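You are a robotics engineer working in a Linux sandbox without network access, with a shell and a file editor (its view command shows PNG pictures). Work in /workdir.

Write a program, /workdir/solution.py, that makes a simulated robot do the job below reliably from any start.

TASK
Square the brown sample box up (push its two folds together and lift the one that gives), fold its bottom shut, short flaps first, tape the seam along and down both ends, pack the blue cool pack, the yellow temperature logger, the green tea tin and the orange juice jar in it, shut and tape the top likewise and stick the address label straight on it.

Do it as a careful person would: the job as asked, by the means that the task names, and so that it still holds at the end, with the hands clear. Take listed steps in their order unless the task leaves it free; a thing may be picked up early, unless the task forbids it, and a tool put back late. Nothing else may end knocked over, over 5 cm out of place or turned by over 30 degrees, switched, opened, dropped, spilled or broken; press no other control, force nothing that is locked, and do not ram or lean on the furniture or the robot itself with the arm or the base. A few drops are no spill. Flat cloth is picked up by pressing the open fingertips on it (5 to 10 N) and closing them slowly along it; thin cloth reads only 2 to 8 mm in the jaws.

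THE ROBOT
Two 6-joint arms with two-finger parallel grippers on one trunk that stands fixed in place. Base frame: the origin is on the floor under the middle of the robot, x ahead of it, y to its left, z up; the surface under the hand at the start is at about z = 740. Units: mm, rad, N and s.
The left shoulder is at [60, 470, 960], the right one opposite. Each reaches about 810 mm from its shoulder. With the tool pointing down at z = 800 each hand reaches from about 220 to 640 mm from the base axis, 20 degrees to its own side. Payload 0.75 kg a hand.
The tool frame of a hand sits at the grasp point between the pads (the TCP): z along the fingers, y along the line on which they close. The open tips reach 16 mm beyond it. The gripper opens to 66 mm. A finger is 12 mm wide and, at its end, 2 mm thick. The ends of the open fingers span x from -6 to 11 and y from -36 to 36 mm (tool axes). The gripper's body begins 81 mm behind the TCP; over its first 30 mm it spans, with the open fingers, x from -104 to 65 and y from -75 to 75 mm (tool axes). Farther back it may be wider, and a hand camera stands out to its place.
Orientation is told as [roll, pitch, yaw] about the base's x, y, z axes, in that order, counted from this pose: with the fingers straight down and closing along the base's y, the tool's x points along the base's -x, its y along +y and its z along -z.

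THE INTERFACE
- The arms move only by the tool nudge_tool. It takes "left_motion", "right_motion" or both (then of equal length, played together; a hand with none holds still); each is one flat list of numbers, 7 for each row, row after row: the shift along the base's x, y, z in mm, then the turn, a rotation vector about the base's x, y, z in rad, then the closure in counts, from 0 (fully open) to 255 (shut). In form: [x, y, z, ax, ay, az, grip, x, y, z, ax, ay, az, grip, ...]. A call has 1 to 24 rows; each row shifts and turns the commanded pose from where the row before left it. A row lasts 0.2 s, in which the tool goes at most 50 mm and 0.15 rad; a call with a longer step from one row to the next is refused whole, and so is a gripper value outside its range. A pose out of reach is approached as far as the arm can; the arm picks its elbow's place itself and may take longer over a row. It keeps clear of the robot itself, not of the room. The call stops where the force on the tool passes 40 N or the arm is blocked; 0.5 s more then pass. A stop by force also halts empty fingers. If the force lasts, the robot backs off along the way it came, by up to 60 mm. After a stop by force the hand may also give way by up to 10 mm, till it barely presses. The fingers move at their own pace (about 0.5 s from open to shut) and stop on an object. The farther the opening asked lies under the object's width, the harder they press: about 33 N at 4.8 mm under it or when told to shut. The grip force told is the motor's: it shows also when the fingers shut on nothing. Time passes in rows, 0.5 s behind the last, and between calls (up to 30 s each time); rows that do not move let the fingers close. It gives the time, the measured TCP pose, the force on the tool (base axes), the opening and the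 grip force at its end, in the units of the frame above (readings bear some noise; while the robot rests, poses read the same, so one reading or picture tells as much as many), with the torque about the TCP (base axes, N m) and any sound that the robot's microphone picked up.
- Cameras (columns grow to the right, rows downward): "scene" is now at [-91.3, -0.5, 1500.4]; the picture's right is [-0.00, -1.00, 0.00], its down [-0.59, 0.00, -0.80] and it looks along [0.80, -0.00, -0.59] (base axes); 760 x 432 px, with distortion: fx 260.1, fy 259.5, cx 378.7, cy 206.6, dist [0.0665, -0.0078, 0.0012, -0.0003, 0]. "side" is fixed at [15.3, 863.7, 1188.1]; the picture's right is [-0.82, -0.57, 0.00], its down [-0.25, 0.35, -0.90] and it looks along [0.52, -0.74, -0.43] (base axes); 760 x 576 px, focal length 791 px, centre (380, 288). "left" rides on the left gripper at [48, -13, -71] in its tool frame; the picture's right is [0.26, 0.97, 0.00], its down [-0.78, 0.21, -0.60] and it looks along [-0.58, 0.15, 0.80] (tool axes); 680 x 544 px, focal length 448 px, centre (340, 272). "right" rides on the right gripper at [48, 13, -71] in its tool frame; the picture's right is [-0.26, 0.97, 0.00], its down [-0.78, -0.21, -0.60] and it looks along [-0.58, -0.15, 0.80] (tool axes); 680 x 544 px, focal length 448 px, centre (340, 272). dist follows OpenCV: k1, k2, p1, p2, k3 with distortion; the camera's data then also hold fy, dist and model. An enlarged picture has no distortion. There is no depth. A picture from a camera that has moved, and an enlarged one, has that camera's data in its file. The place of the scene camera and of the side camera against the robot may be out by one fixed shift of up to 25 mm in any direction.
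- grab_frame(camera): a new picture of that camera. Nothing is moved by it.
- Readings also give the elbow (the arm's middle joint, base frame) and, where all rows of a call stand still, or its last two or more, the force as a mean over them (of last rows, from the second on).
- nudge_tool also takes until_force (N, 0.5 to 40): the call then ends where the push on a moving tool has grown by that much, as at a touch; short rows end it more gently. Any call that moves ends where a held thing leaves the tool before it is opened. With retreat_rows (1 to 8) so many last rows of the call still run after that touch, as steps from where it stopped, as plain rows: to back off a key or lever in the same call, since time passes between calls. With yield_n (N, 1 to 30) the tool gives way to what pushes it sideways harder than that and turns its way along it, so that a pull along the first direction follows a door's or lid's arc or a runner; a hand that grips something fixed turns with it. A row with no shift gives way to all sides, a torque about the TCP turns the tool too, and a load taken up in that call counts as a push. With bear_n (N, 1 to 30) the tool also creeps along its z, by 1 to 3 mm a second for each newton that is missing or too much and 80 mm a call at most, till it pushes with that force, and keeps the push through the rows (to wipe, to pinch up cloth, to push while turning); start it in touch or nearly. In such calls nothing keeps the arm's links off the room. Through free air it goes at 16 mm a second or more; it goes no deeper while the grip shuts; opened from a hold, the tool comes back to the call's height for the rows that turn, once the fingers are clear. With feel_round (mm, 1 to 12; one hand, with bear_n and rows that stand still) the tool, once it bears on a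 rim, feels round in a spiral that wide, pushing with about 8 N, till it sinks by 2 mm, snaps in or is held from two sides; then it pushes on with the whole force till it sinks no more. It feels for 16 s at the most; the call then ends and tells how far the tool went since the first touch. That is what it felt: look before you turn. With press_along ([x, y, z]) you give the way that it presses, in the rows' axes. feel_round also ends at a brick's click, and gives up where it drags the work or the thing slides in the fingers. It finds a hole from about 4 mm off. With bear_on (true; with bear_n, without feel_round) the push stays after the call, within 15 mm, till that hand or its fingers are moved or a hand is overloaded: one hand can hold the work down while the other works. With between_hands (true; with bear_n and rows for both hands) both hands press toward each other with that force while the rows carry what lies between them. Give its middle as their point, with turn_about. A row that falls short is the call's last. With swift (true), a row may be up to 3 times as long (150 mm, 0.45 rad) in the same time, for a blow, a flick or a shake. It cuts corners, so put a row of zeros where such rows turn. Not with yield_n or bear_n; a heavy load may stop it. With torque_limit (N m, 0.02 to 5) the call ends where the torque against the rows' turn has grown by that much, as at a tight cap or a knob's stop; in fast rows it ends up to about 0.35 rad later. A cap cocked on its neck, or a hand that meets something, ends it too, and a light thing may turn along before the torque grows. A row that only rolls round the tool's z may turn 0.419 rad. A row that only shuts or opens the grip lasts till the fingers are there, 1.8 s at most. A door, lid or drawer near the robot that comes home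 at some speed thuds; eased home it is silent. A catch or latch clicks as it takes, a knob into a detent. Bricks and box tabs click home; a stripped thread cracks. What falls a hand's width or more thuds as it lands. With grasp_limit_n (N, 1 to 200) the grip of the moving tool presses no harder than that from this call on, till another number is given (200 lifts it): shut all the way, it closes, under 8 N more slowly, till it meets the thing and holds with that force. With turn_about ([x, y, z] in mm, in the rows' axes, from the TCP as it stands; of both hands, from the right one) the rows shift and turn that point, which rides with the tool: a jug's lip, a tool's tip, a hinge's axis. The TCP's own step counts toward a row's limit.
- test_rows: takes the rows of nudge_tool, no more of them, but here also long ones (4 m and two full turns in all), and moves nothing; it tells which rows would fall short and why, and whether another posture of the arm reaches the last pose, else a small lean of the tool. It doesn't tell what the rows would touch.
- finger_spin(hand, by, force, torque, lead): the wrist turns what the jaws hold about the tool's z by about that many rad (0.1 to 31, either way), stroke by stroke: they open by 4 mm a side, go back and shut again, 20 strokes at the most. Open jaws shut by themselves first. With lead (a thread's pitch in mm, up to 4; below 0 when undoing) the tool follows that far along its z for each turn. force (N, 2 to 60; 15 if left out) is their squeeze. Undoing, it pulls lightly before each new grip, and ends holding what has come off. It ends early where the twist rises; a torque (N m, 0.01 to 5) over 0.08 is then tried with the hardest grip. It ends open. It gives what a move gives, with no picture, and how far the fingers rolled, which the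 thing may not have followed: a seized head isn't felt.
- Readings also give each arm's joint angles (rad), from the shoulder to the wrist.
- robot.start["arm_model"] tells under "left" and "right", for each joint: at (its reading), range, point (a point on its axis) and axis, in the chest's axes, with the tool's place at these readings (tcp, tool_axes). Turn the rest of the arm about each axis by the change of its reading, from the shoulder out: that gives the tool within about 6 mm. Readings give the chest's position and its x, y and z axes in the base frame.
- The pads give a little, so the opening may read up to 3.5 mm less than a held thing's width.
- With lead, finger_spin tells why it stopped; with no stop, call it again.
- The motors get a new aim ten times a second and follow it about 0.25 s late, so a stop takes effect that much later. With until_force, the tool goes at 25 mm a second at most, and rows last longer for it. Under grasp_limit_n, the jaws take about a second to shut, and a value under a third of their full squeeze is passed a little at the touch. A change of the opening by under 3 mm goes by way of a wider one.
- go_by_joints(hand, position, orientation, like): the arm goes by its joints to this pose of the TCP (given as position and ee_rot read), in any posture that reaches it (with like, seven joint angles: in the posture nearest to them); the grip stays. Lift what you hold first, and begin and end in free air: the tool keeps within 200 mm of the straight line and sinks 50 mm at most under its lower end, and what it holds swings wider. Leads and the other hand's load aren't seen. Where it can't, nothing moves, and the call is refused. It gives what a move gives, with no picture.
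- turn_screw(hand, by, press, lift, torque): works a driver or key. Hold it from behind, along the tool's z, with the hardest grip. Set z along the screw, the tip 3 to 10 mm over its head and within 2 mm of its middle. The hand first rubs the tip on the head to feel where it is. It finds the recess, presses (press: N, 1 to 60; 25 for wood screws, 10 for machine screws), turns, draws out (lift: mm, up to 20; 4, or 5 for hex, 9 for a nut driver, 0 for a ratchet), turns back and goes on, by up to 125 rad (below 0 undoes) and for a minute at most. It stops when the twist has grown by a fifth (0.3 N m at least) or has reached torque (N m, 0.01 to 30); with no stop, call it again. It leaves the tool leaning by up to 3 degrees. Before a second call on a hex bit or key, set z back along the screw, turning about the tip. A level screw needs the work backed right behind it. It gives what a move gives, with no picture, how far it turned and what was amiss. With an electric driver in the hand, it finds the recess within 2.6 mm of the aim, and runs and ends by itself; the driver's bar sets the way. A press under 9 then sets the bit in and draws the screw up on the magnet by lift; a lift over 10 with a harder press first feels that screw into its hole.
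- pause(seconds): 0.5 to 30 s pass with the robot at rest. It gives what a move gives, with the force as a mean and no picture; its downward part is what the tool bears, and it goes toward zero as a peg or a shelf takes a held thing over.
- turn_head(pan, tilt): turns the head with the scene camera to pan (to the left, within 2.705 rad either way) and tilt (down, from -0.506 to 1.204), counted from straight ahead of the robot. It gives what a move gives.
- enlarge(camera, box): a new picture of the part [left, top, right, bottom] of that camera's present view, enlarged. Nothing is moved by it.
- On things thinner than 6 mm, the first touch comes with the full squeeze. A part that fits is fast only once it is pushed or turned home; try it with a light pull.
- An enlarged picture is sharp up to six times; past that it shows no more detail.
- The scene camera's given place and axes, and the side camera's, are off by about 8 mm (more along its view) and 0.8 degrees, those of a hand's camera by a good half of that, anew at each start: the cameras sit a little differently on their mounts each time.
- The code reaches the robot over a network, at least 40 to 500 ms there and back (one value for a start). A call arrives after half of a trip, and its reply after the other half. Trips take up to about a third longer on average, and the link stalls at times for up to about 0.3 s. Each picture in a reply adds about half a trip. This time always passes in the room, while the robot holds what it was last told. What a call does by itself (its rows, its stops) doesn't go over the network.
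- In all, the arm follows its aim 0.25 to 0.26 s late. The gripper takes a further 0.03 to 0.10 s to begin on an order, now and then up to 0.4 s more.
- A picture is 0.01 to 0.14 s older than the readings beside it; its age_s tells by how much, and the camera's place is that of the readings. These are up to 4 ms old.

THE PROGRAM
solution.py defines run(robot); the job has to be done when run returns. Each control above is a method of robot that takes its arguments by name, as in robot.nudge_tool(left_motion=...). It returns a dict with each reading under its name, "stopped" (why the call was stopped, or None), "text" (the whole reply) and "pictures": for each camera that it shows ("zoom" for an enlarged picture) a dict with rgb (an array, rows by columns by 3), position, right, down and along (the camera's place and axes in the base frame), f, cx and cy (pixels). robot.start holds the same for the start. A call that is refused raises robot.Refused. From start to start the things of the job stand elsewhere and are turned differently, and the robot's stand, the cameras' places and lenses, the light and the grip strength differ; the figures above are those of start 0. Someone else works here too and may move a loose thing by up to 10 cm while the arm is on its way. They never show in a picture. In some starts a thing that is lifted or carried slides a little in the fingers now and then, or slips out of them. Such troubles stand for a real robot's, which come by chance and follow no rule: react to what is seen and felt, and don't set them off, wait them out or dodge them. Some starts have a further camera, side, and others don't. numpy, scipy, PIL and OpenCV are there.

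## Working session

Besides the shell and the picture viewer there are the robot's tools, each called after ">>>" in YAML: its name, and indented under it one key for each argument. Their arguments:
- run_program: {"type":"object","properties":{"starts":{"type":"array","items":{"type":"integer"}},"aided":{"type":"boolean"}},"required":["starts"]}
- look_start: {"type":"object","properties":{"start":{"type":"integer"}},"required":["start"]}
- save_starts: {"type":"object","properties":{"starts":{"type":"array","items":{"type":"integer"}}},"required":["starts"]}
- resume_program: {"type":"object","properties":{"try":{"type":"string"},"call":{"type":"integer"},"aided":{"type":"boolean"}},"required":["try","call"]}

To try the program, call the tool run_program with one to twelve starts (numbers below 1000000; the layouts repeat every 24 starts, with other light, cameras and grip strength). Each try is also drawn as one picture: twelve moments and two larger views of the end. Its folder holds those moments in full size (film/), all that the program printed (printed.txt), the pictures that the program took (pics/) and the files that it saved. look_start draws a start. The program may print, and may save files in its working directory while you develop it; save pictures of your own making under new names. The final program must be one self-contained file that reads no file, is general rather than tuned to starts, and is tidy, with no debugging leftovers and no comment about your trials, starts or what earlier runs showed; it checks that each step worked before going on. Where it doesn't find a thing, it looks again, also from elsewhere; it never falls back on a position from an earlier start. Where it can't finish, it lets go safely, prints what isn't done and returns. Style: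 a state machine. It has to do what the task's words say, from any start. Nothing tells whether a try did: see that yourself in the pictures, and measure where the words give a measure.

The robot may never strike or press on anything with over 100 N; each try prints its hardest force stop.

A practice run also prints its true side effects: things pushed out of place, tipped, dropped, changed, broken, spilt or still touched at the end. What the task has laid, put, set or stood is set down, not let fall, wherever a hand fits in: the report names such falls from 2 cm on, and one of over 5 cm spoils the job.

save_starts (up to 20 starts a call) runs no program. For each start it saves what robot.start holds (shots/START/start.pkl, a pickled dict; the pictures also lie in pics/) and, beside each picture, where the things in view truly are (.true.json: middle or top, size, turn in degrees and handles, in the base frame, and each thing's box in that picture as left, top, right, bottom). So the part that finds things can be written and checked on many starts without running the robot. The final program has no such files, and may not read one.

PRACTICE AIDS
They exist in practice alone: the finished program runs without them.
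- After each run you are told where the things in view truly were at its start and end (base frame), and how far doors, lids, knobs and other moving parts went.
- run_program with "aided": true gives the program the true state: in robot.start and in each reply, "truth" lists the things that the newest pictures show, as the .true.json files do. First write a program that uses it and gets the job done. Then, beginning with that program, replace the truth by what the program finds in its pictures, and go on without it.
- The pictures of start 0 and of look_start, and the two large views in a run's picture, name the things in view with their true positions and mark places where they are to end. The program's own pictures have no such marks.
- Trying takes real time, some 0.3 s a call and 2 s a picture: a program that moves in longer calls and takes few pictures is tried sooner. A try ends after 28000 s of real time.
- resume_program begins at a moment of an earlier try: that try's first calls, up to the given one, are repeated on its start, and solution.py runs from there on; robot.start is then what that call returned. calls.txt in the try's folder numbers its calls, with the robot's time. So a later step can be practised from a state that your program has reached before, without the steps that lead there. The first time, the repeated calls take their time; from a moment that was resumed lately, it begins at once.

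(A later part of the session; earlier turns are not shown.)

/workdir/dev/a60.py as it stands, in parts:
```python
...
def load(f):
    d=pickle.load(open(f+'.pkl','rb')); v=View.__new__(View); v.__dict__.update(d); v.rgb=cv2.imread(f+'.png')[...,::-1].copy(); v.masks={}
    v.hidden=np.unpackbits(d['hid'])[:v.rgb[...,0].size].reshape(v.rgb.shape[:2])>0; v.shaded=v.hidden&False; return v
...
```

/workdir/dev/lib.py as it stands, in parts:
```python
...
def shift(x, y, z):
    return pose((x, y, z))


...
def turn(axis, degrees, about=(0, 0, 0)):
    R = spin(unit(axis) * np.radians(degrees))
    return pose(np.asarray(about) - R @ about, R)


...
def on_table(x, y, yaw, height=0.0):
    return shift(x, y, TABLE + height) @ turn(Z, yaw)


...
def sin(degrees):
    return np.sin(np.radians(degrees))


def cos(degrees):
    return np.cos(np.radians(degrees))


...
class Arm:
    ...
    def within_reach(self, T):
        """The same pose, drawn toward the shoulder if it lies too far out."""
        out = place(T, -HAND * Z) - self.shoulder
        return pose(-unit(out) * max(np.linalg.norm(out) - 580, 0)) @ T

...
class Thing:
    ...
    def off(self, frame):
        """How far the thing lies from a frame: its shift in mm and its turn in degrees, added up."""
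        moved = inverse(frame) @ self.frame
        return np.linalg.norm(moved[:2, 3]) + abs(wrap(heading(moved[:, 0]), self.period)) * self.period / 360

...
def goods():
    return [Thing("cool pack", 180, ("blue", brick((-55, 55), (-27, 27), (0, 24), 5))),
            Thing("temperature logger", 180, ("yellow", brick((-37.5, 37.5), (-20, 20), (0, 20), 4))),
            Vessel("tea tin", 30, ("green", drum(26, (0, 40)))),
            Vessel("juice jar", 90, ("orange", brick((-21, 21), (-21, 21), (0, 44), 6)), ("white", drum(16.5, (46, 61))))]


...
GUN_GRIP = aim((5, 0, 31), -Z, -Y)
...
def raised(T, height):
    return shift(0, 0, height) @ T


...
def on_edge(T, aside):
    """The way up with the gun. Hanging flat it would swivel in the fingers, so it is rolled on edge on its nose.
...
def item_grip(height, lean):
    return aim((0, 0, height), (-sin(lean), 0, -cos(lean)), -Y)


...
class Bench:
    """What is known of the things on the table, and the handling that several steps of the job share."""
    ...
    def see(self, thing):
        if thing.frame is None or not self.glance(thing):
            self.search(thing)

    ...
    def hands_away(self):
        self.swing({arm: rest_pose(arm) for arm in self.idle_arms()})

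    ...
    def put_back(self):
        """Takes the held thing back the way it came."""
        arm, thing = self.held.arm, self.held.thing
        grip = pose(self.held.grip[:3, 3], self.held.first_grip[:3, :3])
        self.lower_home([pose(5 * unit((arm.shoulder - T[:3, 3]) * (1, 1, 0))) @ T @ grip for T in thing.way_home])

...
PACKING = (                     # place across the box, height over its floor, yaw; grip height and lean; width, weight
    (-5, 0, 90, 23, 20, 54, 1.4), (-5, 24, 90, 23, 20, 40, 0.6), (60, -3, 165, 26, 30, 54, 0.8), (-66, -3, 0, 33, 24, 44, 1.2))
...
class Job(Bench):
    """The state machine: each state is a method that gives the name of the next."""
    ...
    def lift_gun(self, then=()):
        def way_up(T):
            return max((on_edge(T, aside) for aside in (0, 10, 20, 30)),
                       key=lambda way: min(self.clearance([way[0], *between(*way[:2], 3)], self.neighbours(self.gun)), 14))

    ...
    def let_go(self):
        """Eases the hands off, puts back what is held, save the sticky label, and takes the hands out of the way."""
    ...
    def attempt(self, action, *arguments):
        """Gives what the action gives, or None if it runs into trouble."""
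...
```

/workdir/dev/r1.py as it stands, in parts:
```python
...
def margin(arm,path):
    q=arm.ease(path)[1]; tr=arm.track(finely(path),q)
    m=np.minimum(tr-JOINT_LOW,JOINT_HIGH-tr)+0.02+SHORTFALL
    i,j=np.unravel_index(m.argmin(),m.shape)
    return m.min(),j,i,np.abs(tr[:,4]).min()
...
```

>>> run_program:
  starts: [4814,4822,240022,7203,7209,7211]
  aided: true

```text
start 4814: the program ran to its end; ended at 1361 s after 604 calls; force stops 0; side effects: none; picture: runs/094_start4814/film.png
truly, at the start (base frame, mm): brown sample box middle [350.0, 217.0, 742.0], turned -58.0 degrees; blue cool pack middle [540.0, 480.0, 752.0], turned 76.0 degrees; brown sample box inside top [312.0, 194.0, 828.0], turned -58.0 degrees; yellow temperature logger middle [440.0, 443.0, 750.0], turned 107.0 degrees; green tea tin middle [314.0, 599.0, 760.0], turned -9.0 degrees; orange juice jar middle [339.0, 448.0, 770.0], turned 114.0 degrees; address label middle [345.0, -342.0, 815.0], turned -118.0 degrees; brown sample box back bottom flap middle [359.0, 23.0, 752.0], turned to 0.0 degrees (shut 90.0, open 0.0); brown sample box front bottom flap middle [270.0, 168.0, 742.0], turned to 0.0 degrees (shut 90.0, open 0.0); brown sample box back wall middle [439.0, 72.0, 752.0], turned to 178.0 degrees (shut 90.0, open 0.0); brown sample box left bottom flap middle [255.0, 200.0, 749.0], turned to 0.0 degrees (shut 90.0, open 0.0); brown sample box left wall middle [332.0, 247.0, 749.0], turned to 2.0 degrees (shut 90.0, open 0.0); brown sample box back top flap middle [519.0, 122.0, 752.0], turned to 0.0 degrees (shut 90.0, open 0.0); red tape gun middle [476.0, -155.0, 769.0], turned 8.0 degrees; brown sample box front top flap middle [430.0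, 266.0, 742.0], turned to 0.0 degrees (shut 90.0, open 0.0); brown sample box left top flap middle [408.0, 294.0, 749.0], turned to 0.0 degrees (shut 90.0, open 0.0)
truly, at the end (base frame, mm): brown sample box middle [407.0, 121.0, 792.0], turned -39.0 degrees; blue cool pack middle [349.0, 48.0, 759.0], turned -37.0 degrees; brown sample box inside top [353.0, 53.0, 748.0], turned -39.0 degrees; yellow temperature logger middle [349.0, 47.0, 781.0], turned 142.0 degrees; green tea tin middle [389.0, 98.0, 763.0], turned 117.0 degrees; orange juice jar middle [314.0, 4.0, 774.0], turned -129.0 degrees; address label middle [328.0, 19.0, 845.0], turned -128.0 degrees; label feeder middle [369.0, -353.0, 777.0], turned -119.0 degrees
truly, parts that move: brown sample box back bottom flap turns from 90 (shut) to 0 (open) degrees: 0 at the start, 0 to 90.3 on the way, 90 at the end; brown sample box front bottom flap turns from 90 (shut) to 0 (open) degrees: 0 at the start, 0 to 90.3 on the way, 90 at the end; brown sample box back wall turns from 90 (shut) to 0 (open) degrees: 178 at the start, 45 to 178 on the way, 90.7 at the end; brown sample box left bottom flap turns from 90 (shut) to 0 (open) degrees: 0 at the start, 0 to 158.6 on the way, 89.7 at the end; brown sample box left wall turns from 90 (shut) to 0 (open) degrees: 2 at the start, 2 to 135 on the way, 89.3 at the end; brown sample box back top flap turns from 90 (shut) to 0 (open) degrees: 0 at the start, -70.6 to 90.4 on the way, 90.3 at the end; brown sample box front top flap turns from 90 (shut) to 0 (open) degrees: 0 at the start, -70.3 to 90.4 on the way, 90.1 at the end; brown sample box left top flap turns from 90 (shut) to 0 (open) degrees: 0 at the start, 0 to 159 on the way, 90 at the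 end
  sides 356,52,63 to 385,70,79
shove 356,52,63 -> 385,70,80
  sides 385,70,80 to 356,50,50
  fting 355,51,51 to 356,50,0
  _over 362,52,0 to 356,50,0
  sides 346,54,63 to 385,70,79
shove 346,54,63 -> 386,72,81
  sides 386,72,81 to 356,50,50
hang q 0.87 b 90 askew -3.0
label q 1.0 [0.8 2.9 0.7]
The parcel is done.
ended in done top call 604 TQ r square_up l far 10.2; r tape b far 10.9; r tape b near 10.8; r tape t far 11.0; r tape t near 10.9;
real 1267 cpu 38

start 4822: the program ran to its end; ended at 1115 s after 613 calls; force stops 0; side effects: none; picture: runs/094_start4822/film.png
truly, at the start (base frame, mm): brown sample box middle [351.0, 118.0, 742.0], turned -76.0 degrees; blue cool pack middle [614.0, 90.0, 752.0], turned -85.0 degrees; brown sample box inside top [308.0, 107.0, 828.0], turned -76.0 degrees; yellow temperature logger middle [424.0, 436.0, 750.0], turned 12.0 degrees; green tea tin middle [374.0, 322.0, 760.0], turned -105.0 degrees; orange juice jar middle [296.0, 336.0, 770.0], turned 8.0 degrees; address label middle [454.0, -512.0, 815.0], turned -70.0 degrees; label feeder middle [479.0, -503.0, 777.0], turned -70.0 degrees; brown sample box left top flap middle [431.0, 173.0, 749.0], turned to 0.0 degrees (shut 90.0, open 0.0); brown sample box left wall middle [343.0, 152.0, 749.0], turned to 2.0 degrees (shut 90.0, open 0.0); brown sample box front top flap middle [443.0, 140.0, 742.0], turned to 0.0 degrees (shut 90.0, open 0.0); brown sample box left bottom flap middle [256.0, 131.0, 749.0], turned to 0.0 degrees (shut 90.0, open 0.0); brown sample box front bottom flap middle [260.0, 96.0, 742.0], turned to 0.0 degrees (shut 90.0, open 0.0); red tape gun middle [472.0, -248.0, 769.0], turned 21.0 degrees
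truly, at the end (base frame, mm): brown sample box middle [417.0, 51.0, 792.0], turned -39.0 degrees; blue cool pack middle [357.0, -23.0, 759.0], turned -39.0 degrees; brown sample box inside top [362.0, -16.0, 748.0], turned -39.0 degrees; yellow temperature logger middle [354.0, -23.0, 781.0], turned 141.0 degrees; green tea tin middle [400.0, 28.0, 763.0], turned 77.0 degrees; orange juice jar middle [321.0, -65.0, 774.0], turned 141.0 degrees; address label middle [333.0, -52.0, 845.0], turned -129.0 degrees; label feeder middle [479.0, -503.0, 777.0], turned -70.0 degrees; red tape gun middle [476.0, -248.0, 769.0], turned 22.0 degrees
truly, parts that move: brown sample box left top flap turns from 90 (shut) to 0 (open) degrees: 0 at the start, 0 to 159.3 on the way, 90 at the end; brown sample box left wall turns from 90 (shut) to 0 (open) degrees: 2 at the start, 2 to 135 on the way, 90 at the end; brown sample box front top flap turns from 90 (shut) to 0 (open) degrees: 0 at the start, -68.5 to 90.3 on the way, 90.1 at the end; brown sample box left bottom flap turns from 90 (shut) to 0 (open) degrees: 0 at the start, 0 to 159 on the way, 89.7 at the end; brown sample box front bottom flap turns from 90 (shut) to 0 (open) degrees: 0 at the start, 0 to 90.3 on the way, 90 at the end; brown sample box back wall turns from 90 (shut) to 0 (open) degrees: 178 at the start, 45 to 178 on the way, 90 at the end; brown sample box back bottom flap turns from 90 (shut) to 0 (open) degrees: 0 at the start, 0 to 90.3 on the way, 90 at the end; brown sample box back top flap turns from 90 (shut) to 0 (open) degrees: 0 at the start, -69.6 to 90.3 on the way, 90.3 at the end
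  sides 351,-10,57 to 385,70,79
shove 351,-10,57 -> 389,68,79
  sides 389,68,79 to 376,10,50
  fting 375,12,51 to 376,10,0
  _over 383,12,-0 to 376,10,0
  sides 348,-10,58 to 385,70,79
shove 348,-10,58 -> 387,72,81
  sides 387,72,81 to 356,-20,50
hang q 0.87 b 60 askew -0.8
label q 1.0 [-0.3 -0.9 -0.1]
The parcel is done.
ended in done top call 613 TQ l pack t far 10.2;
real 1073 cpu 40

start 240022: the program ran to its end; ended at 1400 s after 622 calls; force stops 0; side effects: none; picture: runs/094_start240022/film.png
truly, at the start (base frame, mm): brown sample box middle [351.0, 118.0, 742.0], turned -76.0 degrees; blue cool pack middle [614.0, 90.0, 752.0], turned -85.0 degrees; brown sample box inside top [308.0, 107.0, 828.0], turned -76.0 degrees; yellow temperature logger middle [424.0, 436.0, 750.0], turned 12.0 degrees; green tea tin middle [374.0, 322.0, 760.0], turned -105.0 degrees; orange juice jar middle [296.0, 336.0, 770.0], turned 8.0 degrees; address label middle [454.0, -512.0, 815.0], turned -70.0 degrees; brown sample box back wall middle [391.0, -47.0, 752.0], turned to 178.0 degrees (shut 90.0, open 0.0); brown sample box back bottom flap middle [300.0, -69.0, 752.0], turned to 0.0 degrees (shut 90.0, open 0.0); brown sample box back top flap middle [483.0, -25.0, 752.0], turned to 0.0 degrees (shut 90.0, open 0.0); brown sample box front bottom flap middle [260.0, 96.0, 742.0], turned to 0.0 degrees (shut 90.0, open 0.0); brown sample box left wall middle [343.0, 152.0, 749.0], turned to 2.0 degrees (shut 90.0, open 0.0); brown sample box left top flap middle [431.0, 173.0, 749.0], turned to 0.0 degrees (shut 90.0, open 0.0); brown sample box left bottom flap middle [256.0, 131.0, 749.0], turned to 0.0 degrees (shut 90.0, open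 0.0); brown sample box front top flap middle [443.0, 140.0, 742.0], turned to 0.0 degrees (shut 90.0, open 0.0); red tape gun middle [472.0, -248.0, 769.0], turned 21.0 degrees
truly, at the end (base frame, mm): brown sample box middle [419.0, 52.0, 792.0], turned -39.0 degrees; blue cool pack middle [358.0, -21.0, 759.0], turned -39.0 degrees; brown sample box inside top [364.0, -15.0, 748.0], turned -39.0 degrees; yellow temperature logger middle [357.0, -24.0, 781.0], turned -40.0 degrees; green tea tin middle [402.0, 29.0, 763.0], turned 76.0 degrees; orange juice jar middle [324.0, -63.0, 774.0], turned 141.0 degrees; address label middle [338.0, -50.0, 845.0], turned -129.0 degrees; label feeder middle [478.0, -502.0, 777.0], turned -70.0 degrees; red tape gun middle [478.0, -247.0, 769.0], turned 23.0 degrees
truly, parts that move: brown sample box back wall turns from 90 (shut) to 0 (open) degrees: 178 at the start, 45 to 178 on the way, 89.4 at the end; brown sample box back bottom flap turns from 90 (shut) to 0 (open) degrees: 0 at the start, 0 to 90.3 on the way, 90 at the end; brown sample box back top flap turns from 90 (shut) to 0 (open) degrees: 0 at the start, -71 to 90.4 on the way, 90.3 at the end; brown sample box front bottom flap turns from 90 (shut) to 0 (open) degrees: 0 at the start, 0 to 90.3 on the way, 90 at the end; brown sample box left wall turns from 90 (shut) to 0 (open) degrees: 2 at the start, 2 to 135 on the way, 90.6 at the end; brown sample box left top flap turns from 90 (shut) to 0 (open) degrees: 0 at the start, 0 to 158.7 on the way, 90 at the end; brown sample box left bottom flap turns from 90 (shut) to 0 (open) degrees: 0 at the start, 0 to 158.9 on the way, 89.7 at the end; brown sample box front top flap turns from 90 (shut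) to 0 (open) degrees: 0 at the start, -67.4 to 90.4 on the way, 90.1 at the end
  sides 355,-15,55 to 385,70,79
shove 355,-15,55 -> 387,70,80
  sides 387,70,80 to 376,10,50
  fting 372,12,51 to 376,10,0
  _over 386,11,-1 to 376,10,0
  sides 348,-17,59 to 385,70,79
shove 348,-17,59 -> 387,71,80
  sides 387,71,80 to 356,-20,50
hang q 0.89 b 60 askew -0.6
label q 1.0 [1.1 1.1 0.1]
The parcel is done.
ended in done top call 622 TQ l pack t far 10.2;
real 1307 cpu 42

start 7203: the program ran to its end; ended at 1093 s after 602 calls; force stops 0; side effects: none; picture: runs/094_start7203/film.png
truly, at the start (base frame, mm): brown sample box middle [415.0, 170.0, 742.0], turned -90.0 degrees; blue cool pack middle [585.0, 454.0, 752.0], turned 176.0 degrees; brown sample box inside top [370.0, 170.0, 828.0], turned -90.0 degrees; yellow temperature logger middle [416.0, 466.0, 750.0], turned -163.0 degrees; green tea tin middle [301.0, 328.0, 760.0], turned 100.0 degrees; orange juice jar middle [407.0, 358.0, 770.0], turned 14.0 degrees; address label middle [410.0, -390.0, 815.0], turned -90.0 degrees; brown sample box back bottom flap middle [321.0, 0.0, 752.0], turned to 0.0 degrees (shut 90.0, open 0.0); brown sample box back wall middle [415.0, 0.0, 752.0], turned to 178.0 degrees (shut 90.0, open 0.0); brown sample box back top flap middle [509.0, 0.0, 752.0], turned to 0.0 degrees (shut 90.0, open 0.0); brown sample box front bottom flap middle [321.0, 170.0, 742.0], turned to 0.0 degrees (shut 90.0, open 0.0); brown sample box left bottom flap middle [325.0, 205.0, 749.0], turned to 0.0 degrees (shut 90.0, open 0.0); brown sample box left wall middle [415.0, 205.0, 749.0], turned to 2.0 degrees (shut 90.0, open 0.0); brown sample box front top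 flap middle [509.0, 170.0, 742.0], turned to 0.0 degrees (shut 90.0, open 0.0); red tape gun middle [424.0, -233.0, 769.0], turned 5.0 degrees; brown sample box left top flap middle [505.0, 205.0, 749.0], turned to 0.0 degrees (shut 90.0, open 0.0)
truly, at the end (base frame, mm): brown sample box middle [451.0, 90.0, 792.0], turned -39.0 degrees; blue cool pack middle [395.0, 20.0, 759.0], turned 142.0 degrees; brown sample box inside top [396.0, 23.0, 748.0], turned -39.0 degrees; yellow temperature logger middle [386.0, 17.0, 781.0], turned 139.0 degrees; green tea tin middle [433.0, 68.0, 763.0], turned -101.0 degrees; orange juice jar middle [356.0, -25.0, 774.0], turned 141.0 degrees; address label middle [371.0, -12.0, 845.0], turned -130.0 degrees; label feeder middle [437.0, -390.0, 777.0], turned -89.0 degrees; red tape gun middle [423.0, -233.0, 769.0], turned 6.0 degrees
truly, parts that move: brown sample box back bottom flap turns from 90 (shut) to 0 (open) degrees: 0 at the start, 0 to 90.3 on the way, 90 at the end; brown sample box back wall turns from 90 (shut) to 0 (open) degrees: 178 at the start, 45 to 178 on the way, 90.1 at the end; brown sample box back top flap turns from 90 (shut) to 0 (open) degrees: 0 at the start, -71.8 to 90.4 on the way, 90.3 at the end; brown sample box front bottom flap turns from 90 (shut) to 0 (open) degrees: 0 at the start, 0 to 90.3 on the way, 90 at the end; brown sample box left bottom flap turns from 90 (shut) to 0 (open) degrees: 0 at the start, 0 to 158.7 on the way, 89.7 at the end; brown sample box left wall turns from 90 (shut) to 0 (open) degrees: 2 at the start, 2 to 135 on the way, 89.9 at the end; brown sample box front top flap turns from 90 (shut) to 0 (open) degrees: 0 at the start, -70.2 to 90.4 on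 the way, 90.1 at the end; brown sample box left top flap turns from 90 (shut) to 0 (open) degrees: 0 at the start, 0 to 159.5 on the way, 90 at the end
  sides 364,15,61 to 385,70,79
shove 364,15,61 -> 386,71,80
  sides 386,71,80 to 376,20,50
  fting 375,24,51 to 376,20,0
  _over 383,22,-1 to 376,20,0
  sides 386,27,62 to 385,70,79
shove 386,27,62 -> 392,70,80
  sides 392,70,80 to 396,20,50
hang q 0.86 b 45 askew -2.1
label q 1.0 [ 0.2  1.4 -0.8]
The parcel is done.
ended in done top call 602 TQ r square_up l far 10.4; r tape b near 10.4; r tape t far 11.2; r tape t near 10.6;
real 1074 cpu 42

start 7209: the program ran to its end; ended at 1111 s after 621 calls; force stops 0; side effects: none; picture: runs/094_start7209/film.png
truly, at the start (base frame, mm): brown sample box middle [380.0, 17.0, 742.0], turned -94.0 degrees; blue cool pack middle [487.0, 307.0, 752.0], turned 177.0 degrees; brown sample box inside top [336.0, 20.0, 828.0], turned -94.0 degrees; yellow temperature logger middle [428.0, 439.0, 750.0], turned 36.0 degrees; green tea tin middle [298.0, 250.0, 760.0], turned 47.0 degrees; orange juice jar middle [451.0, 192.0, 770.0], turned 19.0 degrees; address label middle [454.0, -576.0, 815.0], turned -57.0 degrees; brown sample box back wall middle [368.0, -153.0, 752.0], turned to 178.0 degrees (shut 90.0, open 0.0); brown sample box back bottom flap middle [274.0, -146.0, 752.0], turned to 0.0 degrees (shut 90.0, open 0.0); brown sample box front bottom flap middle [287.0, 24.0, 742.0], turned to 0.0 degrees (shut 90.0, open 0.0); brown sample box left wall middle [383.0, 52.0, 749.0], turned to 2.0 degrees (shut 90.0, open 0.0); brown sample box back top flap middle [461.0, -160.0, 752.0], turned to 0.0 degrees (shut 90.0, open 0.0);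 brown sample box left bottom flap middle [293.0, 58.0, 749.0], turned to 0.0 degrees (shut 90.0, open 0.0); brown sample box front top flap middle [474.0, 10.0, 742.0], turned to 0.0 degrees (shut 90.0, open 0.0); brown sample box left top flap middle [472.0, 45.0, 749.0], turned to 0.0 degrees (shut 90.0, open 0.0); red tape gun middle [511.0, -348.0, 769.0], turned -11.0 degrees
truly, at the end (base frame, mm): brown sample box middle [416.0, 31.0, 792.0], turned -39.0 degrees; blue cool pack middle [357.0, -42.0, 759.0], turned 140.0 degrees; brown sample box inside top [361.0, -35.0, 748.0], turned -39.0 degrees; yellow temperature logger middle [353.0, -41.0, 781.0], turned 139.0 degrees; green tea tin middle [397.0, 9.0, 763.0], turned -128.0 degrees; orange juice jar middle [317.0, -81.0, 774.0], turned 51.0 degrees; address label middle [333.0, -69.0, 845.0], turned -130.0 degrees; label feeder middle [476.0, -561.0, 777.0], turned -57.0 degrees; red tape gun middle [511.0, -346.0, 769.0], turned -9.0 degrees
truly, parts that move: brown sample box back wall turns from 90 (shut) to 0 (open) degrees: 178 at the start, 45.8 to 178 on the way, 90.1 at the end; brown sample box back bottom flap turns from 90 (shut) to 0 (open) degrees: 0 at the start, 0 to 90.4 on the way, 90 at the end; brown sample box front bottom flap turns from 90 (shut) to 0 (open) degrees: 0 at the start, 0 to 90.4 on the way, 90 at the end; brown sample box left wall turns from 90 (shut) to 0 (open) degrees: 2 at the start, 2 to 134.2 on the way, 89.9 at the end; brown sample box back top flap turns from 90 (shut) to 0 (open) degrees: 0 at the start, -70.9 to 90.3 on the way, 90.3 at the end; brown sample box left bottom flap turns from 90 (shut) to 0 (open) degrees: 0 at the start, 0 to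 158.7 on the way, 89.7 at the end; brown sample box front top flap turns from 90 (shut) to 0 (open) degrees: 0 at the start, -69.4 to 90.3 on the way, 90.1 at the end; brown sample box left top flap turns from 90 (shut) to 0 (open) degrees: 0 at the start, 0 to 159 on the way, 90 at the end
  sides 352,-26,54 to 385,70,79
shove 352,-26,54 -> 386,72,79
  sides 386,72,79 to 376,-10,50
  fting 376,-9,50 to 376,-10,0
  _over 382,-7,-1 to 376,-10,0
  sides 349,-32,55 to 385,70,79
shove 349,-32,55 -> 390,72,80
  sides 389,72,80 to 356,-40,50
hang q 0.81 b 44 askew -2.4
label q 1.0 [-1.1  1.6 -0.6]
The parcel is done.
ended in done top call 621
real 1074 cpu 41

start 7211: the program ran to its end; ended at 1188 s after 618 calls; force stops 0; side effects: none; picture: runs/094_start7211/film.png
truly, at the start (base frame, mm): brown sample box middle [515.0, 170.0, 742.0], turned -90.0 degrees; blue cool pack middle [514.0, 537.0, 752.0], turned 71.0 degrees; brown sample box inside top [470.0, 170.0, 828.0], turned -90.0 degrees; yellow temperature logger middle [685.0, 375.0, 750.0], turned 176.0 degrees; green tea tin middle [347.0, 464.0, 760.0], turned 50.0 degrees; orange juice jar middle [407.0, 548.0, 770.0], turned 35.0 degrees; address label middle [510.0, -390.0, 815.0], turned -90.0 degrees; brown sample box back bottom flap middle [421.0, 0.0, 752.0], turned to 0.0 degrees (shut 90.0, open 0.0); brown sample box right bottom flap middle [425.0, -35.0, 745.0], turned to -0.0 degrees (shut 90.0, open 0.0); brown sample box front bottom flap middle [421.0, 170.0, 742.0], turned to 0.0 degrees (shut 90.0, open 0.0); brown sample box left bottom flap middle [425.0, 205.0, 749.0], turned to 0.0 degrees (shut 90.0, open 0.0); brown sample box back wall middle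 [515.0, 0.0, 752.0], turned to 178.0 degrees (shut 90.0, open 0.0); brown sample box left wall middle [515.0, 205.0, 749.0], turned to 2.0 degrees (shut 90.0, open 0.0); brown sample box back top flap middle [609.0, 0.0, 752.0], turned to 0.0 degrees (shut 90.0, open 0.0); brown sample box front top flap middle [609.0, 170.0, 742.0], turned to 0.0 degrees (shut 90.0, open 0.0); red tape gun middle [524.0, -233.0, 769.0], turned 5.0 degrees
truly, at the end (base frame, mm): brown sample box middle [450.0, 67.0, 792.0], turned -39.0 degrees; blue cool pack middle [392.0, -6.0, 759.0], turned -39.0 degrees; brown sample box inside top [395.0, -1.0, 748.0], turned -39.0 degrees; yellow temperature logger middle [390.0, -9.0, 781.0], turned 140.0 degrees; green tea tin middle [431.0, 45.0, 763.0], turned 145.0 degrees; orange juice jar middle [355.0, -49.0, 774.0], turned -39.0 degrees; address label middle [370.0, -35.0, 845.0], turned -129.0 degrees; label feeder middle [537.0, -389.0, 777.0], turned -90.0 degrees
truly, parts that move: brown sample box back bottom flap turns from 90 (shut) to 0 (open) degrees: 0 at the start, 0 to 90.4 on the way, 90 at the end; brown sample box right bottom flap turns from 90 (shut) to 0 (open) degrees: -0 at the start, -0 to 158.9 on the way, 89.7 at the end; brown sample box front bottom flap turns from 90 (shut) to 0 (open) degrees: 0 at the start, 0 to 90.4 on the way, 90 at the end; brown sample box left bottom flap turns from 90 (shut) to 0 (open) degrees: 0 at the start, 0 to 159 on the way, 89.7 at the end; brown sample box back wall turns from 90 (shut) to 0 (open) degrees: 178 at the start, 45 to 178 on the way, 90.1 at the end; brown sample box left wall turns from 90 (shut) to 0 (open) degrees: 2 at the start, 2 to 135 on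 the way, 89.9 at the end; brown sample box back top flap turns from 90 (shut) to 0 (open) degrees: 0 at the start, -71.5 to 90.4 on the way, 90.3 at the end; brown sample box front top flap turns from 90 (shut) to 0 (open) degrees: 0 at the start, -68.5 to 90.4 on the way, 90.1 at the end
  sides 386,-17,55 to 385,70,79
shove 386,-17,55 -> 387,69,79
  sides 387,69,79 to 396,10,50
  fting 394,14,51 to 396,10,0
  _over 406,11,-1 to 396,10,0
  sides 388,-1,61 to 385,70,79
shove 388,-1,61 -> 387,72,80
  sides 387,72,80 to 396,-10,50
hang q 0.84 b 45 askew -1.0
label q 1.0 [ 0.4  2.4 -0.2]
The parcel is done.
ended in done top call 618 TQ r tape t far 11.1;
real 1122 cpu 38
```

```bash
cd /workdir; cp -r src src_094; for r in 094_start4822 094_start240022; do grep -a "cool pack" runs/$r/notes.txt | head -8 | cut -c1-110; done; cat > dev/x3.py <<'EOF'
_pk=Bench.pick; K=[0]
def pick(s,arm,thing,seats,*a,**k):
    if len(seats)==5: seats=[seats[K[0]]]
    _pk(s,arm,thing,seats,*a,**k); print('  width %.1f'%arm.width)
def make_room(job):
    Bench.pick=pick
    job.lift_gun(); job.put_back(); job.hands_away()
    for K[0] in (3,4):
        if job.attempt(job.fetch_gun) is None: job.let_go()
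        job.hands_away(); job.see(job.gun); print('lean',K[0],'off %.0f'%job.gun.off(job.gun.home),job.gun.shape)
    return 'done'
Job.make_room=make_room
EOF
./b dev/job.py dev/x3.py; timeout 250 ./dry.py 14 2>&1 | tail -8
```

```text
  301 see cool pack q 0.41 LOST [606.7  94.6] 95.1  true off [-2.4  1.4 12. ] yaw -0.3 tilt 0
  307 see cool pack q 0.40 LOST [605.9  93.3] 95.1  true off [-1.2  0.4 12. ] yaw -0.3 tilt 0
  314 see cool pack q 0.98  [606.9 178. ] 94.0  true off [-1.9  0.3 12. ] yaw -0.1 tilt 0
  M 314 room cool pack box 65 others 91 ease 0.04
  316 see cool pack q 1.00  [606.9 177.1] 94.6  true off [-1.   0.2 12. ] yaw -0.7 tilt 0
  M 318 shows cool pack 1.00 true off [-1.   0.2 12. ] yaw -0.7 tilt 0
  303 see cool pack q 0.00 LOST [606.8  92.3] 95.4  true off [-2.6  1.9 12. ] yaw -0.6 tilt 0
  309 see cool pack q 0.00 LOST [605.8  89.4] 95.1  true off [ 0.2  0.6 12. ] yaw -0.3 tilt 0
  316 see cool pack q 0.98  [607.8 176.7] 94.0  true off [-2.2  0.6 12. ] yaw 0.9 tilt 0
  M 316 room cool pack box 63 others 83 ease 0.04
  318 see cool pack q 1.00  [607.2 174.4] 94.6  true off [ 0.1 -0.2 12. ] yaw 0.3 tilt 0
  M 320 shows cool pack 1.00 true off [ 0.1 -0.2 12. ] yaw 0.3 tilt 0
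16 Trouble in make_room: I did not get hold of the tape gun
EXC too many troubles
ended in make_room lying call 22
dry ok 22 calls 38 s
```

>>> run_program:
  starts: [7214,7220,7207]
  aided: true

```text
start 7214: the program ran to its end; ended at 204 s after 124 calls; force stops 0; side effects: none; picture: runs/095_start7214/film.png
truly, at the start (base frame, mm): brown sample box middle [350.0, 217.0, 742.0], turned -58.0 degrees; blue cool pack middle [540.0, 480.0, 752.0], turned 76.0 degrees; brown sample box inside top [312.0, 194.0, 828.0], turned -58.0 degrees; yellow temperature logger middle [440.0, 443.0, 750.0], turned 107.0 degrees; green tea tin middle [314.0, 599.0, 760.0], turned -9.0 degrees; orange juice jar middle [339.0, 448.0, 770.0], turned 114.0 degrees; address label middle [345.0, -342.0, 815.0], turned -118.0 degrees; brown sample box back bottom flap middle [359.0, 23.0, 752.0], turned to 0.0 degrees (shut 90.0, open 0.0); brown sample box front bottom flap middle [270.0, 168.0, 742.0], turned to 0.0 degrees (shut 90.0, open 0.0); brown sample box back wall middle [439.0, 72.0, 752.0], turned to 178.0 degrees (shut 90.0, open 0.0); brown sample box left bottom flap middle [255.0, 200.0, 749.0], turned to 0.0 degrees (shut 90.0, open 0.0); brown sample box left wall middle [332.0, 247.0, 749.0], turned to 2.0 degrees (shut 90.0, open 0.0); brown sample box back top flap middle [519.0, 122.0, 752.0], turned to 0.0 degrees (shut 90.0, open 0.0); brown sample box right top flap middle [534.0, 90.0, 745.0], turned to -0.0 degrees (shut 90.0, open 0.0); red tape gun middle [476.0, -155.0, 769.0], turned 8.0 degrees; brown sample box front top flap middle [430.0, 266.0, 742.0], turned to 0.0 degrees (shut 90.0, open 0.0)
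truly, at the end (base frame, mm): brown sample box middle [350.0, 217.0, 742.0], turned -58.0 degrees; blue cool pack middle [540.0, 480.0, 752.0], turned 76.0 degrees; brown sample box inside top [312.0, 194.0, 828.0], turned -58.0 degrees; yellow temperature logger middle [440.0, 443.0, 750.0], turned 107.0 degrees; green tea tin middle [314.0, 599.0, 760.0], turned -9.0 degrees; orange juice jar middle [339.0, 448.0, 770.0], turned 114.0 degrees; address label middle [345.0, -342.0, 815.0], turned -118.0 degrees; label feeder middle [368.0, -354.0, 777.0], turned -118.0 degrees; brown sample box left top flap middle [408.0, 294.0, 749.0], turned to 0.0 degrees (shut 90.0, open 0.0); brown sample box left wall middle [332.0, 247.0, 749.0], turned to 2.0 degrees (shut 90.0, open 0.0); brown sample box front top flap middle [430.0, 266.0, 742.0], turned to 0.0 degrees (shut 90.0, open 0.0); brown sample box left bottom flap middle [255.0, 200.0, 749.0], turned to 0.0 degrees (shut 90.0, open 0.0)
truly, parts that move: brown sample box back bottom flap turns from 90 (shut) to 0 (open) degrees: 0 at the start, 0 to 0 on the way, 0 at the end; brown sample box front bottom flap turns from 90 (shut) to 0 (open) degrees: 0 at the start, 0 to 0 on the way, 0 at the end; brown sample box back wall turns from 90 (shut) to 0 (open) degrees: 178 at the start, 178 to 178 on the way, 178 at the end; brown sample box left bottom flap turns from 90 (shut) to 0 (open) degrees: 0 at the start, 0 to 0 on the way, 0 at the end; brown sample box left wall turns from 90 (shut) to 0 (open) degrees: 2 at the start, 2 to 2 on the way, 2 at the end; brown sample box back top flap turns from 90 (shut) to 0 (open) degrees: 0 at the start, 0 to 0 on the way, 0 at the end; brown sample box right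 top flap turns from 90 (shut) to 0 (open) degrees: -0 at the start, -0 to -0 on the way, -0 at the end; brown sample box front top flap turns from 90 (shut) to 0 (open) degrees: 0 at the start, 0 to 0 on the way, 0 at the end
  width 23.0
  width 22.6
lean 3 off 8 [0.]
  width 22.5
lean 4 off 10 [0.]
ended in done lying call 124 TQ r make_room l far 10.4;
real 174 cpu 14

start 7220: the program ran to its end; ended at 302 s after 168 calls; force stops 0; side effects: none; picture: runs/095_start7220/film.png
truly, at the start (base frame, mm): brown sample box middle [415.0, 20.0, 742.0], turned -90.0 degrees; blue cool pack middle [495.0, 310.0, 752.0], turned -104.0 degrees; brown sample box inside top [370.0, 20.0, 828.0], turned -90.0 degrees; yellow temperature logger middle [399.0, 330.0, 750.0], turned -90.0 degrees; green tea tin middle [407.0, 213.0, 760.0], turned 166.0 degrees; orange juice jar middle [250.0, 317.0, 770.0], turned -123.0 degrees; address label middle [410.0, -540.0, 815.0], turned -90.0 degrees; brown sample box left bottom flap middle [325.0, 55.0, 749.0], turned to 0.0 degrees (shut 90.0, open 0.0); brown sample box back bottom flap middle [321.0, -150.0, 752.0], turned to 0.0 degrees (shut 90.0, open 0.0); brown sample box left wall middle [415.0, 55.0, 749.0], turned to 2.0 degrees (shut 90.0, open 0.0); brown sample box right bottom flap middle [325.0, -185.0, 745.0], turned to -0.0 degrees (shut 90.0, open 0.0); brown sample box front bottom flap middle [321.0, 20.0, 742.0], turned to 0.0 degrees (shut 90.0, open 0.0); brown sample box back wall middle [415.0, -150.0, 752.0], turned to 178.0 degrees (shut 90.0, open 0.0); brown sample box left top flap middle [505.0, 55.0, 749.0], turned to 0.0 degrees (shut 90.0, open 0.0); brown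 sample box front top flap middle [509.0, 20.0, 742.0], turned to 0.0 degrees (shut 90.0, open 0.0); brown sample box back top flap middle [509.0, -150.0, 752.0], turned to 0.0 degrees (shut 90.0, open 0.0)
truly, at the end (base frame, mm): brown sample box middle [413.0, 23.0, 742.0], turned -89.0 degrees; blue cool pack middle [495.0, 310.0, 752.0], turned -104.0 degrees; brown sample box inside top [368.0, 22.0, 829.0], turned -89.0 degrees; yellow temperature logger middle [399.0, 330.0, 750.0], turned -90.0 degrees; green tea tin middle [407.0, 213.0, 760.0], turned 166.0 degrees; orange juice jar middle [250.0, 317.0, 770.0], turned -123.0 degrees; address label middle [410.0, -540.0, 815.0], turned -90.0 degrees; label feeder middle [436.0, -540.0, 777.0], turned -90.0 degrees; red tape gun middle [435.0, -376.0, 769.0], turned 4.0 degrees; brown sample box right bottom flap middle [327.0, -184.0, 745.0], turned to 0.4 degrees (shut 90.0, open 0.0)
truly, parts that move: brown sample box left bottom flap turns from 90 (shut) to 0 (open) degrees: 0 at the start, 0 to 0 on the way, 0 at the end; brown sample box back bottom flap turns from 90 (shut) to 0 (open) degrees: 0 at the start, -0.3 to 0 on the way, -0.3 at the end; brown sample box left wall turns from 90 (shut) to 0 (open) degrees: 2 at the start, 2 to 2 on the way, 2 at the end; brown sample box right bottom flap turns from 90 (shut) to 0 (open) degrees: -0 at the start, -0 to 0.4 on the way, 0.4 at the end; brown sample box front bottom flap turns from 90 (shut) to 0 (open) degrees: 0 at the start, 0 to 0 on the way, -0 at the end; brown sample box back wall turns from 90 (shut) to 0 (open) degrees: 178 at the start, 178 to 178 on the way, 178 at the end; brown sample box left top flap turns from 90 (shut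) to 0 (open) degrees: 0 at the start, 0 to 0 on the way, 0 at the end; brown sample box front top flap turns from 90 (shut) to 0 (open) degrees: 0 at the start, 0 to 0.2 on the way, 0.2 at the end
  width 23.3
58 Trouble in make_room: stopped in row 13 (right hand): the held thing left the tool
  width 23.2
  width 22.9
lean 3 off 3 [0.]
  width 22.7
lean 4 off 10 [0.]
ended in done lying call 168
real 244 cpu 18

start 7207: the program ran to its end; ended at 206 s after 124 calls; force stops 0; side effects: none; picture: runs/095_start7207/film.png
truly, at the start (base frame, mm): brown sample box middle [414.0, 61.0, 742.0], turned -83.0 degrees; blue cool pack middle [502.0, 464.0, 752.0], turned -8.0 degrees; brown sample box inside top [369.0, 55.0, 828.0], turned -83.0 degrees; yellow temperature logger middle [430.0, 342.0, 750.0], turned 27.0 degrees; green tea tin middle [346.0, 442.0, 760.0], turned 80.0 degrees; orange juice jar middle [470.0, 251.0, 770.0], turned -173.0 degrees; address label middle [384.0, -498.0, 815.0], turned -83.0 degrees; brown sample box back bottom flap middle [341.0, -120.0, 752.0], turned to 0.0 degrees (shut 90.0, open 0.0); brown sample box front bottom flap middle [320.0, 49.0, 742.0], turned to 0.0 degrees (shut 90.0, open 0.0); brown sample box left bottom flap middle [320.0, 84.0, 749.0], turned to 0.0 degrees (shut 90.0, open 0.0); brown sample box back wall middle [435.0, -108.0, 752.0], turned to 178.0 degrees (shut 90.0, open 0.0); brown sample box left wall middle [409.0, 95.0, 749.0], turned to 2.0 degrees (shut 90.0, open 0.0); brown sample box back top flap middle [528.0, -96.0, 752.0], turned to 0.0 degrees (shut 90.0, open 0.0); brown sample box front top flap middle [507.0, 72.0, 742.0], turned to 0.0 degrees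 (shut 90.0, open 0.0); brown sample box left top flap middle [498.0, 107.0, 749.0], turned to 0.0 degrees (shut 90.0, open 0.0); red tape gun middle [407.0, -305.0, 769.0], turned 2.0 degrees
truly, at the end (base frame, mm): brown sample box middle [414.0, 61.0, 742.0], turned -83.0 degrees; blue cool pack middle [502.0, 464.0, 752.0], turned -8.0 degrees; brown sample box inside top [369.0, 55.0, 828.0], turned -83.0 degrees; yellow temperature logger middle [430.0, 342.0, 750.0], turned 27.0 degrees; green tea tin middle [346.0, 442.0, 760.0], turned 80.0 degrees; orange juice jar middle [470.0, 251.0, 770.0], turned -173.0 degrees; address label middle [384.0, -498.0, 815.0], turned -83.0 degrees; label feeder middle [410.0, -495.0, 777.0], turned -83.0 degrees; red tape gun middle [416.0, -296.0, 769.0], turned 2.0 degrees
truly, parts that move: brown sample box back bottom flap turns from 90 (shut) to 0 (open) degrees: 0 at the start, 0 to 0 on the way, 0 at the end; brown sample box front bottom flap turns from 90 (shut) to 0 (open) degrees: 0 at the start, 0 to 0 on the way, 0 at the end; brown sample box left bottom flap turns from 90 (shut) to 0 (open) degrees: 0 at the start, 0 to 0 on the way, 0 at the end; brown sample box back wall turns from 90 (shut) to 0 (open) degrees: 178 at the start, 178 to 178 on the way, 178 at the end; brown sample box left wall turns from 90 (shut) to 0 (open) degrees: 2 at the start, 2 to 2 on the way, 2 at the end; brown sample box back top flap turns from 90 (shut) to 0 (open) degrees: 0 at the start, 0 to 0 on the way, 0 at the end; brown sample box front top flap turns from 90 (shut) to 0 (open) degrees: 0 at the start, 0 to 0 on the way, 0 at the end; brown sample box left top flap turns from 90 (shut) to 0 (open) degrees: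 0 at the start, 0 to 0 on the way, 0 at the end
  width 23.1
  width 22.4
lean 3 off 8 [0.]
  width 22.6
lean 4 off 8 [0.]
ended in done lying call 124
real 171 cpu 12
```

```bash
cd /workdir; ./b; cat > dev/r5.py <<'EOF'
from r1 import *
import json,glob
job=Job(type('R',(),dict(start=st)))
lay={}
for s in range(24):
    d={}
    for f in glob.glob('shots/%d/pics/*.true.json'%s):
        j=json.load(open(f)); j=j if isinstance(j,list) else j.get('things',j)
        for t in j: d[t['name']]=t
    lay[s]=d
print(lay[0]['green tea tin'])
def ok(arm,p):
    return margin(arm,p)[0]>0
def path(arm,T,way_up): return [arm.within_reach(raised(T@shift(20,0,-70),30)),T@shift(0,0,-40),T,*way_up(T)]
def key(t): return next(t[k] for k in ('centre','middle','top') if k in t)
def yaw(t): return next(t[k] for k in ('yaw','turn','turned') if k in t)
for name,i in (('red tape gun',None),('blue cool pack',0),('yellow temperature logger',1),('green tea tin',2),('orange juice jar',3)):
    bad=[];n=0
    for s,d in lay.items():
        if name not in d: continue
        t=d[name]
        for a in range(0,360,60):
            f=on_table(key(t)[0]+90*cos(a),key(t)[1]+90*sin(a),yaw(t)); n+=1
            if i is None:
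                f=f@shift(-45.2,-16.3,0)
                good=any(ok(R,path(R,f@turn(X,l,GUN_GRIP[:3,3])@GUN_GRIP@turn(Y,k),lambda T:on_edge(T,0))) for l in (0,8,16) for k in (0,5,10))
            else:
                good=any(ok(L,path(L,f@turn(Z,r)@item_grip(*PACKING[i][3:5]),straight_up)) for r in range(0,360,goods()[i].period))
            if not good: bad.append((s,a,int(f[0,3]),int(f[1,3])))
    print(name,len(bad),n,bad)
EOF
time python3 dev/r5.py
```

```text
{'name': 'green tea tin', 'centre': [444.0, 345.0, 760.0], 'size': [54.0, 54.0, 40.0], 'yaw': -58.0, 'tilt': 0, 'foot_top_z': [740.0, 780.0], 'box': [241, 128, 312, 210]}
red tape gun 0 96 []
blue cool pack 17 144 [(4, 0, 718, 291), (4, 300, 673, 213), (5, 0, 733, 384), (8, 0, 728, 383), (10, 0, 684, 260), (10, 300, 639, 182), (13, 0, 694, 320), (13, 300, 649, 242), (17, 0, 670, 315), (17, 300, 625, 237), (21, 0, 732, 286), (21, 60, 687, 363), (21, 300, 687, 208), (22, 0, 704, 90), (22, 60, 659, 167), (22, 240, 569, 12), (22, 300, 659, 12)]
yellow temperature logger 17 144 [(6, 0, 771, 257), (6, 60, 726, 334), (6, 240, 636, 179), (6, 300, 726, 179), (11, 0, 775, 375), (11, 60, 730, 452), (11, 300, 730, 297), (15, 0, 784, 358), (15, 60, 739, 435), (15, 300, 739, 280), (16, 0, 747, 423), (16, 60, 702, 500), (16, 300, 702, 345), (23, 0, 736, 229), (23, 60, 691, 306), (23, 240, 601, 151), (23, 300, 691, 151)]
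green tea tin 0 144 []
orange juice jar 0 144 []
real	0m6.527s
user	0m6.589s
sys	0m0.080s
```

```bash
cd /workdir; python3 - <<'EOF'
import glob,re,numpy as np
for f in sorted(glob.glob('runs/0[6-9]*/notes.txt')):
    last={};st=''
    for l in open(f,errors='ignore'):
        if l.startswith('=='): st=' '.join(l.split()[1:3])
        m=re.match(r'\s+(\d+) see (.*?) q \S+ (LOST)?\s*\[\s*(\S+)\s+([^\]\s]+)\s*\] (\S+)',l)
        if m and m[2]!='box':
            p=np.array([float(m[4]),float(m[5])])
            if m[2] in last and np.linalg.norm(p-last[m[2]][0])>35 and int(m[1])-last[m[2]][1]<5: print(f.split('/')[1],st,m[2],last[m[2]][0],p)
            last[m[2]]=(p,int(m[1]))
EOF
```

```text
065_start17 pack top juice jar [474.2 276.9] [475.9 190.2]
065_start23 pack top temperature logger [646.1 229.1] [609.7 250.7]
065_start8 pack top cool pack [639.8 382.6] [615.5 331.7]
066_start106 pack top temperature logger [458.8 339.6] [376.8 344.7]
073_start132 pack top juice jar [425.7 272.3] [473.5 228.1]
073_start137 pack top cool pack [578.7 311. ] [556.2 252.2]
073_start143 set_upright top temperature logger [651.  229.4] [612.4 249.6]
074_start140 hold_shut top tape gun [ 377.  -403.2] [ 453.3 -308.5]
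077_start138 return_gun bottom tape gun [ 426.9 -346.4] [ 490.3 -300.2]
079_start138 return_gun bottom tape gun [ 497.4 -286.1] [ 517.7 -232.4]
080_start137 pack top cool pack [578.7 311.1] [633.5 312.4]
080_start137 return_gun top tape gun [ 390.5 -320.4] [ 364.5 -271.2]
080_start137 return_gun top tape gun [ 364.5 -271.2] [ 382.5 -218.8]
080_start144 pack top cool pack [579.7 360.9] [534.2 431.7]
080_start147 pack top juice jar [402.6 360.4] [329.9 397.9]
080_start149 return_gun bottom tape gun [ 496.9 -300. ] [ 545.8 -221.4]
080_start149 fetch_gun bottom tape gun [ 546.1 -219.7] [ 559.8 -183. ]
080_start150 pack top tea tin [327.  303.8] [340.3 250.7]
081_start155 pack top juice jar [407.8 544.8] [502.4 535.6]
081_start158 pack top juice jar [339.1 448.2] [310.6 499.1]
081_start163 pack top tea tin [322.4 416.4] [305.3 486.4]
082_start1209 pack top juice jar [449.5 187.9] [413.1 149.7]
082_start1210 pack top tea tin [296.9 256.9] [345. 271.]
082_start1210 pack top tea tin [345. 271.] [389.8 282.3]
086_start2418 pack top juice jar [597.1 372.2] [523.2 362.8]
086_start2419 pack top tea tin [324.2 416.2] [271.2 409.5]
088_start699995 pack top cool pack [516.6 538.4] [485.7 474.7]
092_start240022 pack top cool pack [236.  762.3] [607.9  91.8]
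```

```bash
cd /workdir; ./b; diff fallback_093.py solution.py; grep -n "note(\|STATE\|TRUTH\|pickle\|open(" solution.py; awk 'length>140' solution.py | wc -l
```

```text
1290c1290
<     """This and the next two give a list of the box's poses on its way, each with a hand's hold on it."""
---
>     """This and the next three give a list of the box's poses on its way, each with a hand's hold on it."""
1303a1304,1309
> def shifting_by_sides(box, sign, station):
>     """The same with the hands on the long walls."""
>     hold = shift(0, sign * (SIDE - END), 0) @ on_end(sign, 20, -33 * sign, 45)
>     return [(B @ turn(Z, -90), hold) for B, _ in shifting(box, sign, station)]
> 
> 
1309a1316,1323
> def carrying(course, box, sign, station):
>     """A hand's way to the box, with it along one of these courses, and off it."""
>     holds = course(box, sign, station)
>     (first, before), (last, after) = [(B @ shift(0, sign * 22, 0) @ hold, B @ shift(0, sign * 40, 0) @ hold)
>                                       for B, hold in (holds[0], holds[-1])]
>     return [raised(before, 60), first, *(B @ hold for B, hold in holds), last, raised(after, 60)]
> 
> 
1423c1437
<     def search_views(self):
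---
>     def search_views(self, thing=None):
1427a1442,1444
>         if thing in self.goods and thing.frame is not None:         # the box may hide it from the head
>             with suppress(Trouble):
>                 yield self.look_down_on(thing)
1441,1445c1458,1466
<         for view in self.search_views():
<             if self.accept(thing, thing.spot(self.masked(view, thing))):
<                 self.glance(thing)
<                 return
<         raise Trouble("I cannot find the " + thing.name)
---
>         """The hands' cameras also see the room round the table, so a faint likeness in one does not end the search."""
>         fits = []
>         for view in self.search_views(thing):
>             fits.append(thing.spot(self.masked(view, thing)))
>             if fits[-1][0] > max(thing.enough, 0 if view.joints is None else 0.75):
>                 break
>         if not self.accept(thing, max(fits, key=lambda fit: fit[0])):
>             raise Trouble("I cannot find the " + thing.name)
>         self.glance(thing)
1474a1496,1499
>     def look_down_on(self, thing):
>         self.left.opening = OPENING
>         return self.look_from(self.left, thing.frame[:3, 3] + [(0, 70, 290), (-80, 70, 290)], thing.frame[:3, 3])
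> 
1505,1510c1530,1532
<         """Takes the box by its end walls between both hands, along a course to a station."""
<         def path_for(sign):
<             holds = course(self.box, sign, station)
<             (first, before), (last, after) = [(B @ shift(0, sign * 22, 0) @ hold, B @ shift(0, sign * 40, 0) @ hold)
<                                               for B, hold in (holds[0], holds[-1])]
<             return [raised(before, 60), first, *(B @ hold for B, hold in holds), last, raised(after, 60)]
---
>         """Takes the box between both hands, along a course to a station."""
>         def span(i):
>             return place(paths[self.right][i], TIP) - place(paths[self.left][i], TIP)
1513,1514c1535
<             line = unit(place(paths[self.right][i], TIP) - place(paths[self.left][i], TIP))
<             return {arm: arm.sign * self.squeeze * line for arm in self.arms}
---
>             return {arm: arm.sign * self.squeeze * unit(span(i)) for arm in self.arms}
1517c1538
<         paths = self.approach(path_for)
---
>         paths = self.approach(lambda sign: carrying(course, self.box, sign, station))
1523c1544
<             if np.linalg.norm(place(self.left.now, TIP) - place(self.right.now, TIP)) < 2 * END - 7:
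---
>             if np.linalg.norm(place(self.left.now, TIP) - place(self.right.now, TIP)) < np.linalg.norm(span(i)) - 7:
1530a1552,1559
>     def shift_box(self, goal):
>         """Takes the upright box toward a goal: by its ends, or by its sides if it is turned so far that an end is out of reach."""
>         ease = min(arm.ease(carrying(shifting, self.box, arm.sign, goal))[0] for arm in self.arms)
>         if ease > 0.04 or heading(self.box.frame[:, 0]) < 45:
>             self.carry(shifting, goal)
>         else:
>             self.carry(shifting_by_sides, on_table(*goal[:2, 3], max(heading(goal[:, 0]), 50)), 40)
> 
1547c1576
<             return max(((self.handiness(arm, thing, path(frame, seat, grip)) - 100 * (1 - seat[2, 2]) - rank * (thing is not self.label),
---
>             return max(((self.handiness(arm, thing, path(frame, seat, grip)) - 100 * (1 - abs(seat[2, 2])) - rank * (thing is not self.label),
1699c1728
<             self.carry(shifting, shift(2.5 * lag, 2 * lag, 0) @ station @ turn(Z, -1.25 * lag))
---
>             self.shift_box(shift(2.5 * lag, 2 * lag, 0) @ station @ turn(Z, -1.25 * lag))
2102c2131,2132
<         self.pick(right, gun, [gun.seat(gun.shape)], [grip, grip @ HALF_TURN], 22, 50, lambda T: [right.within_reach(raised(T, 380))])
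---
>         seats = [gun.seat(gun.shape) @ turn(X, lean, grip[:3, 3]) for lean in (0, 7, -7, 14, -14)]
>         self.pick(right, gun, seats, [grip, grip @ HALF_TURN], 22, 50, lambda T: [right.within_reach(raised(T, 380))])
2215c2245
<             views = self.close_up(thing.points()), self.look_from(left, thing.frame[:3, 3] + [(0, 70, 290), (-80, 70, 280)], thing.frame[:3, 3])
---
>             views = self.close_up(thing.points()), self.look_down_on(thing)
2248c2278
<         self.carry(shifting, on_table(*self.station(slanted=True)[:2, 3], 46))
---
>         self.shift_box(on_table(*self.station(slanted=True)[:2, 3], 46))
7
```

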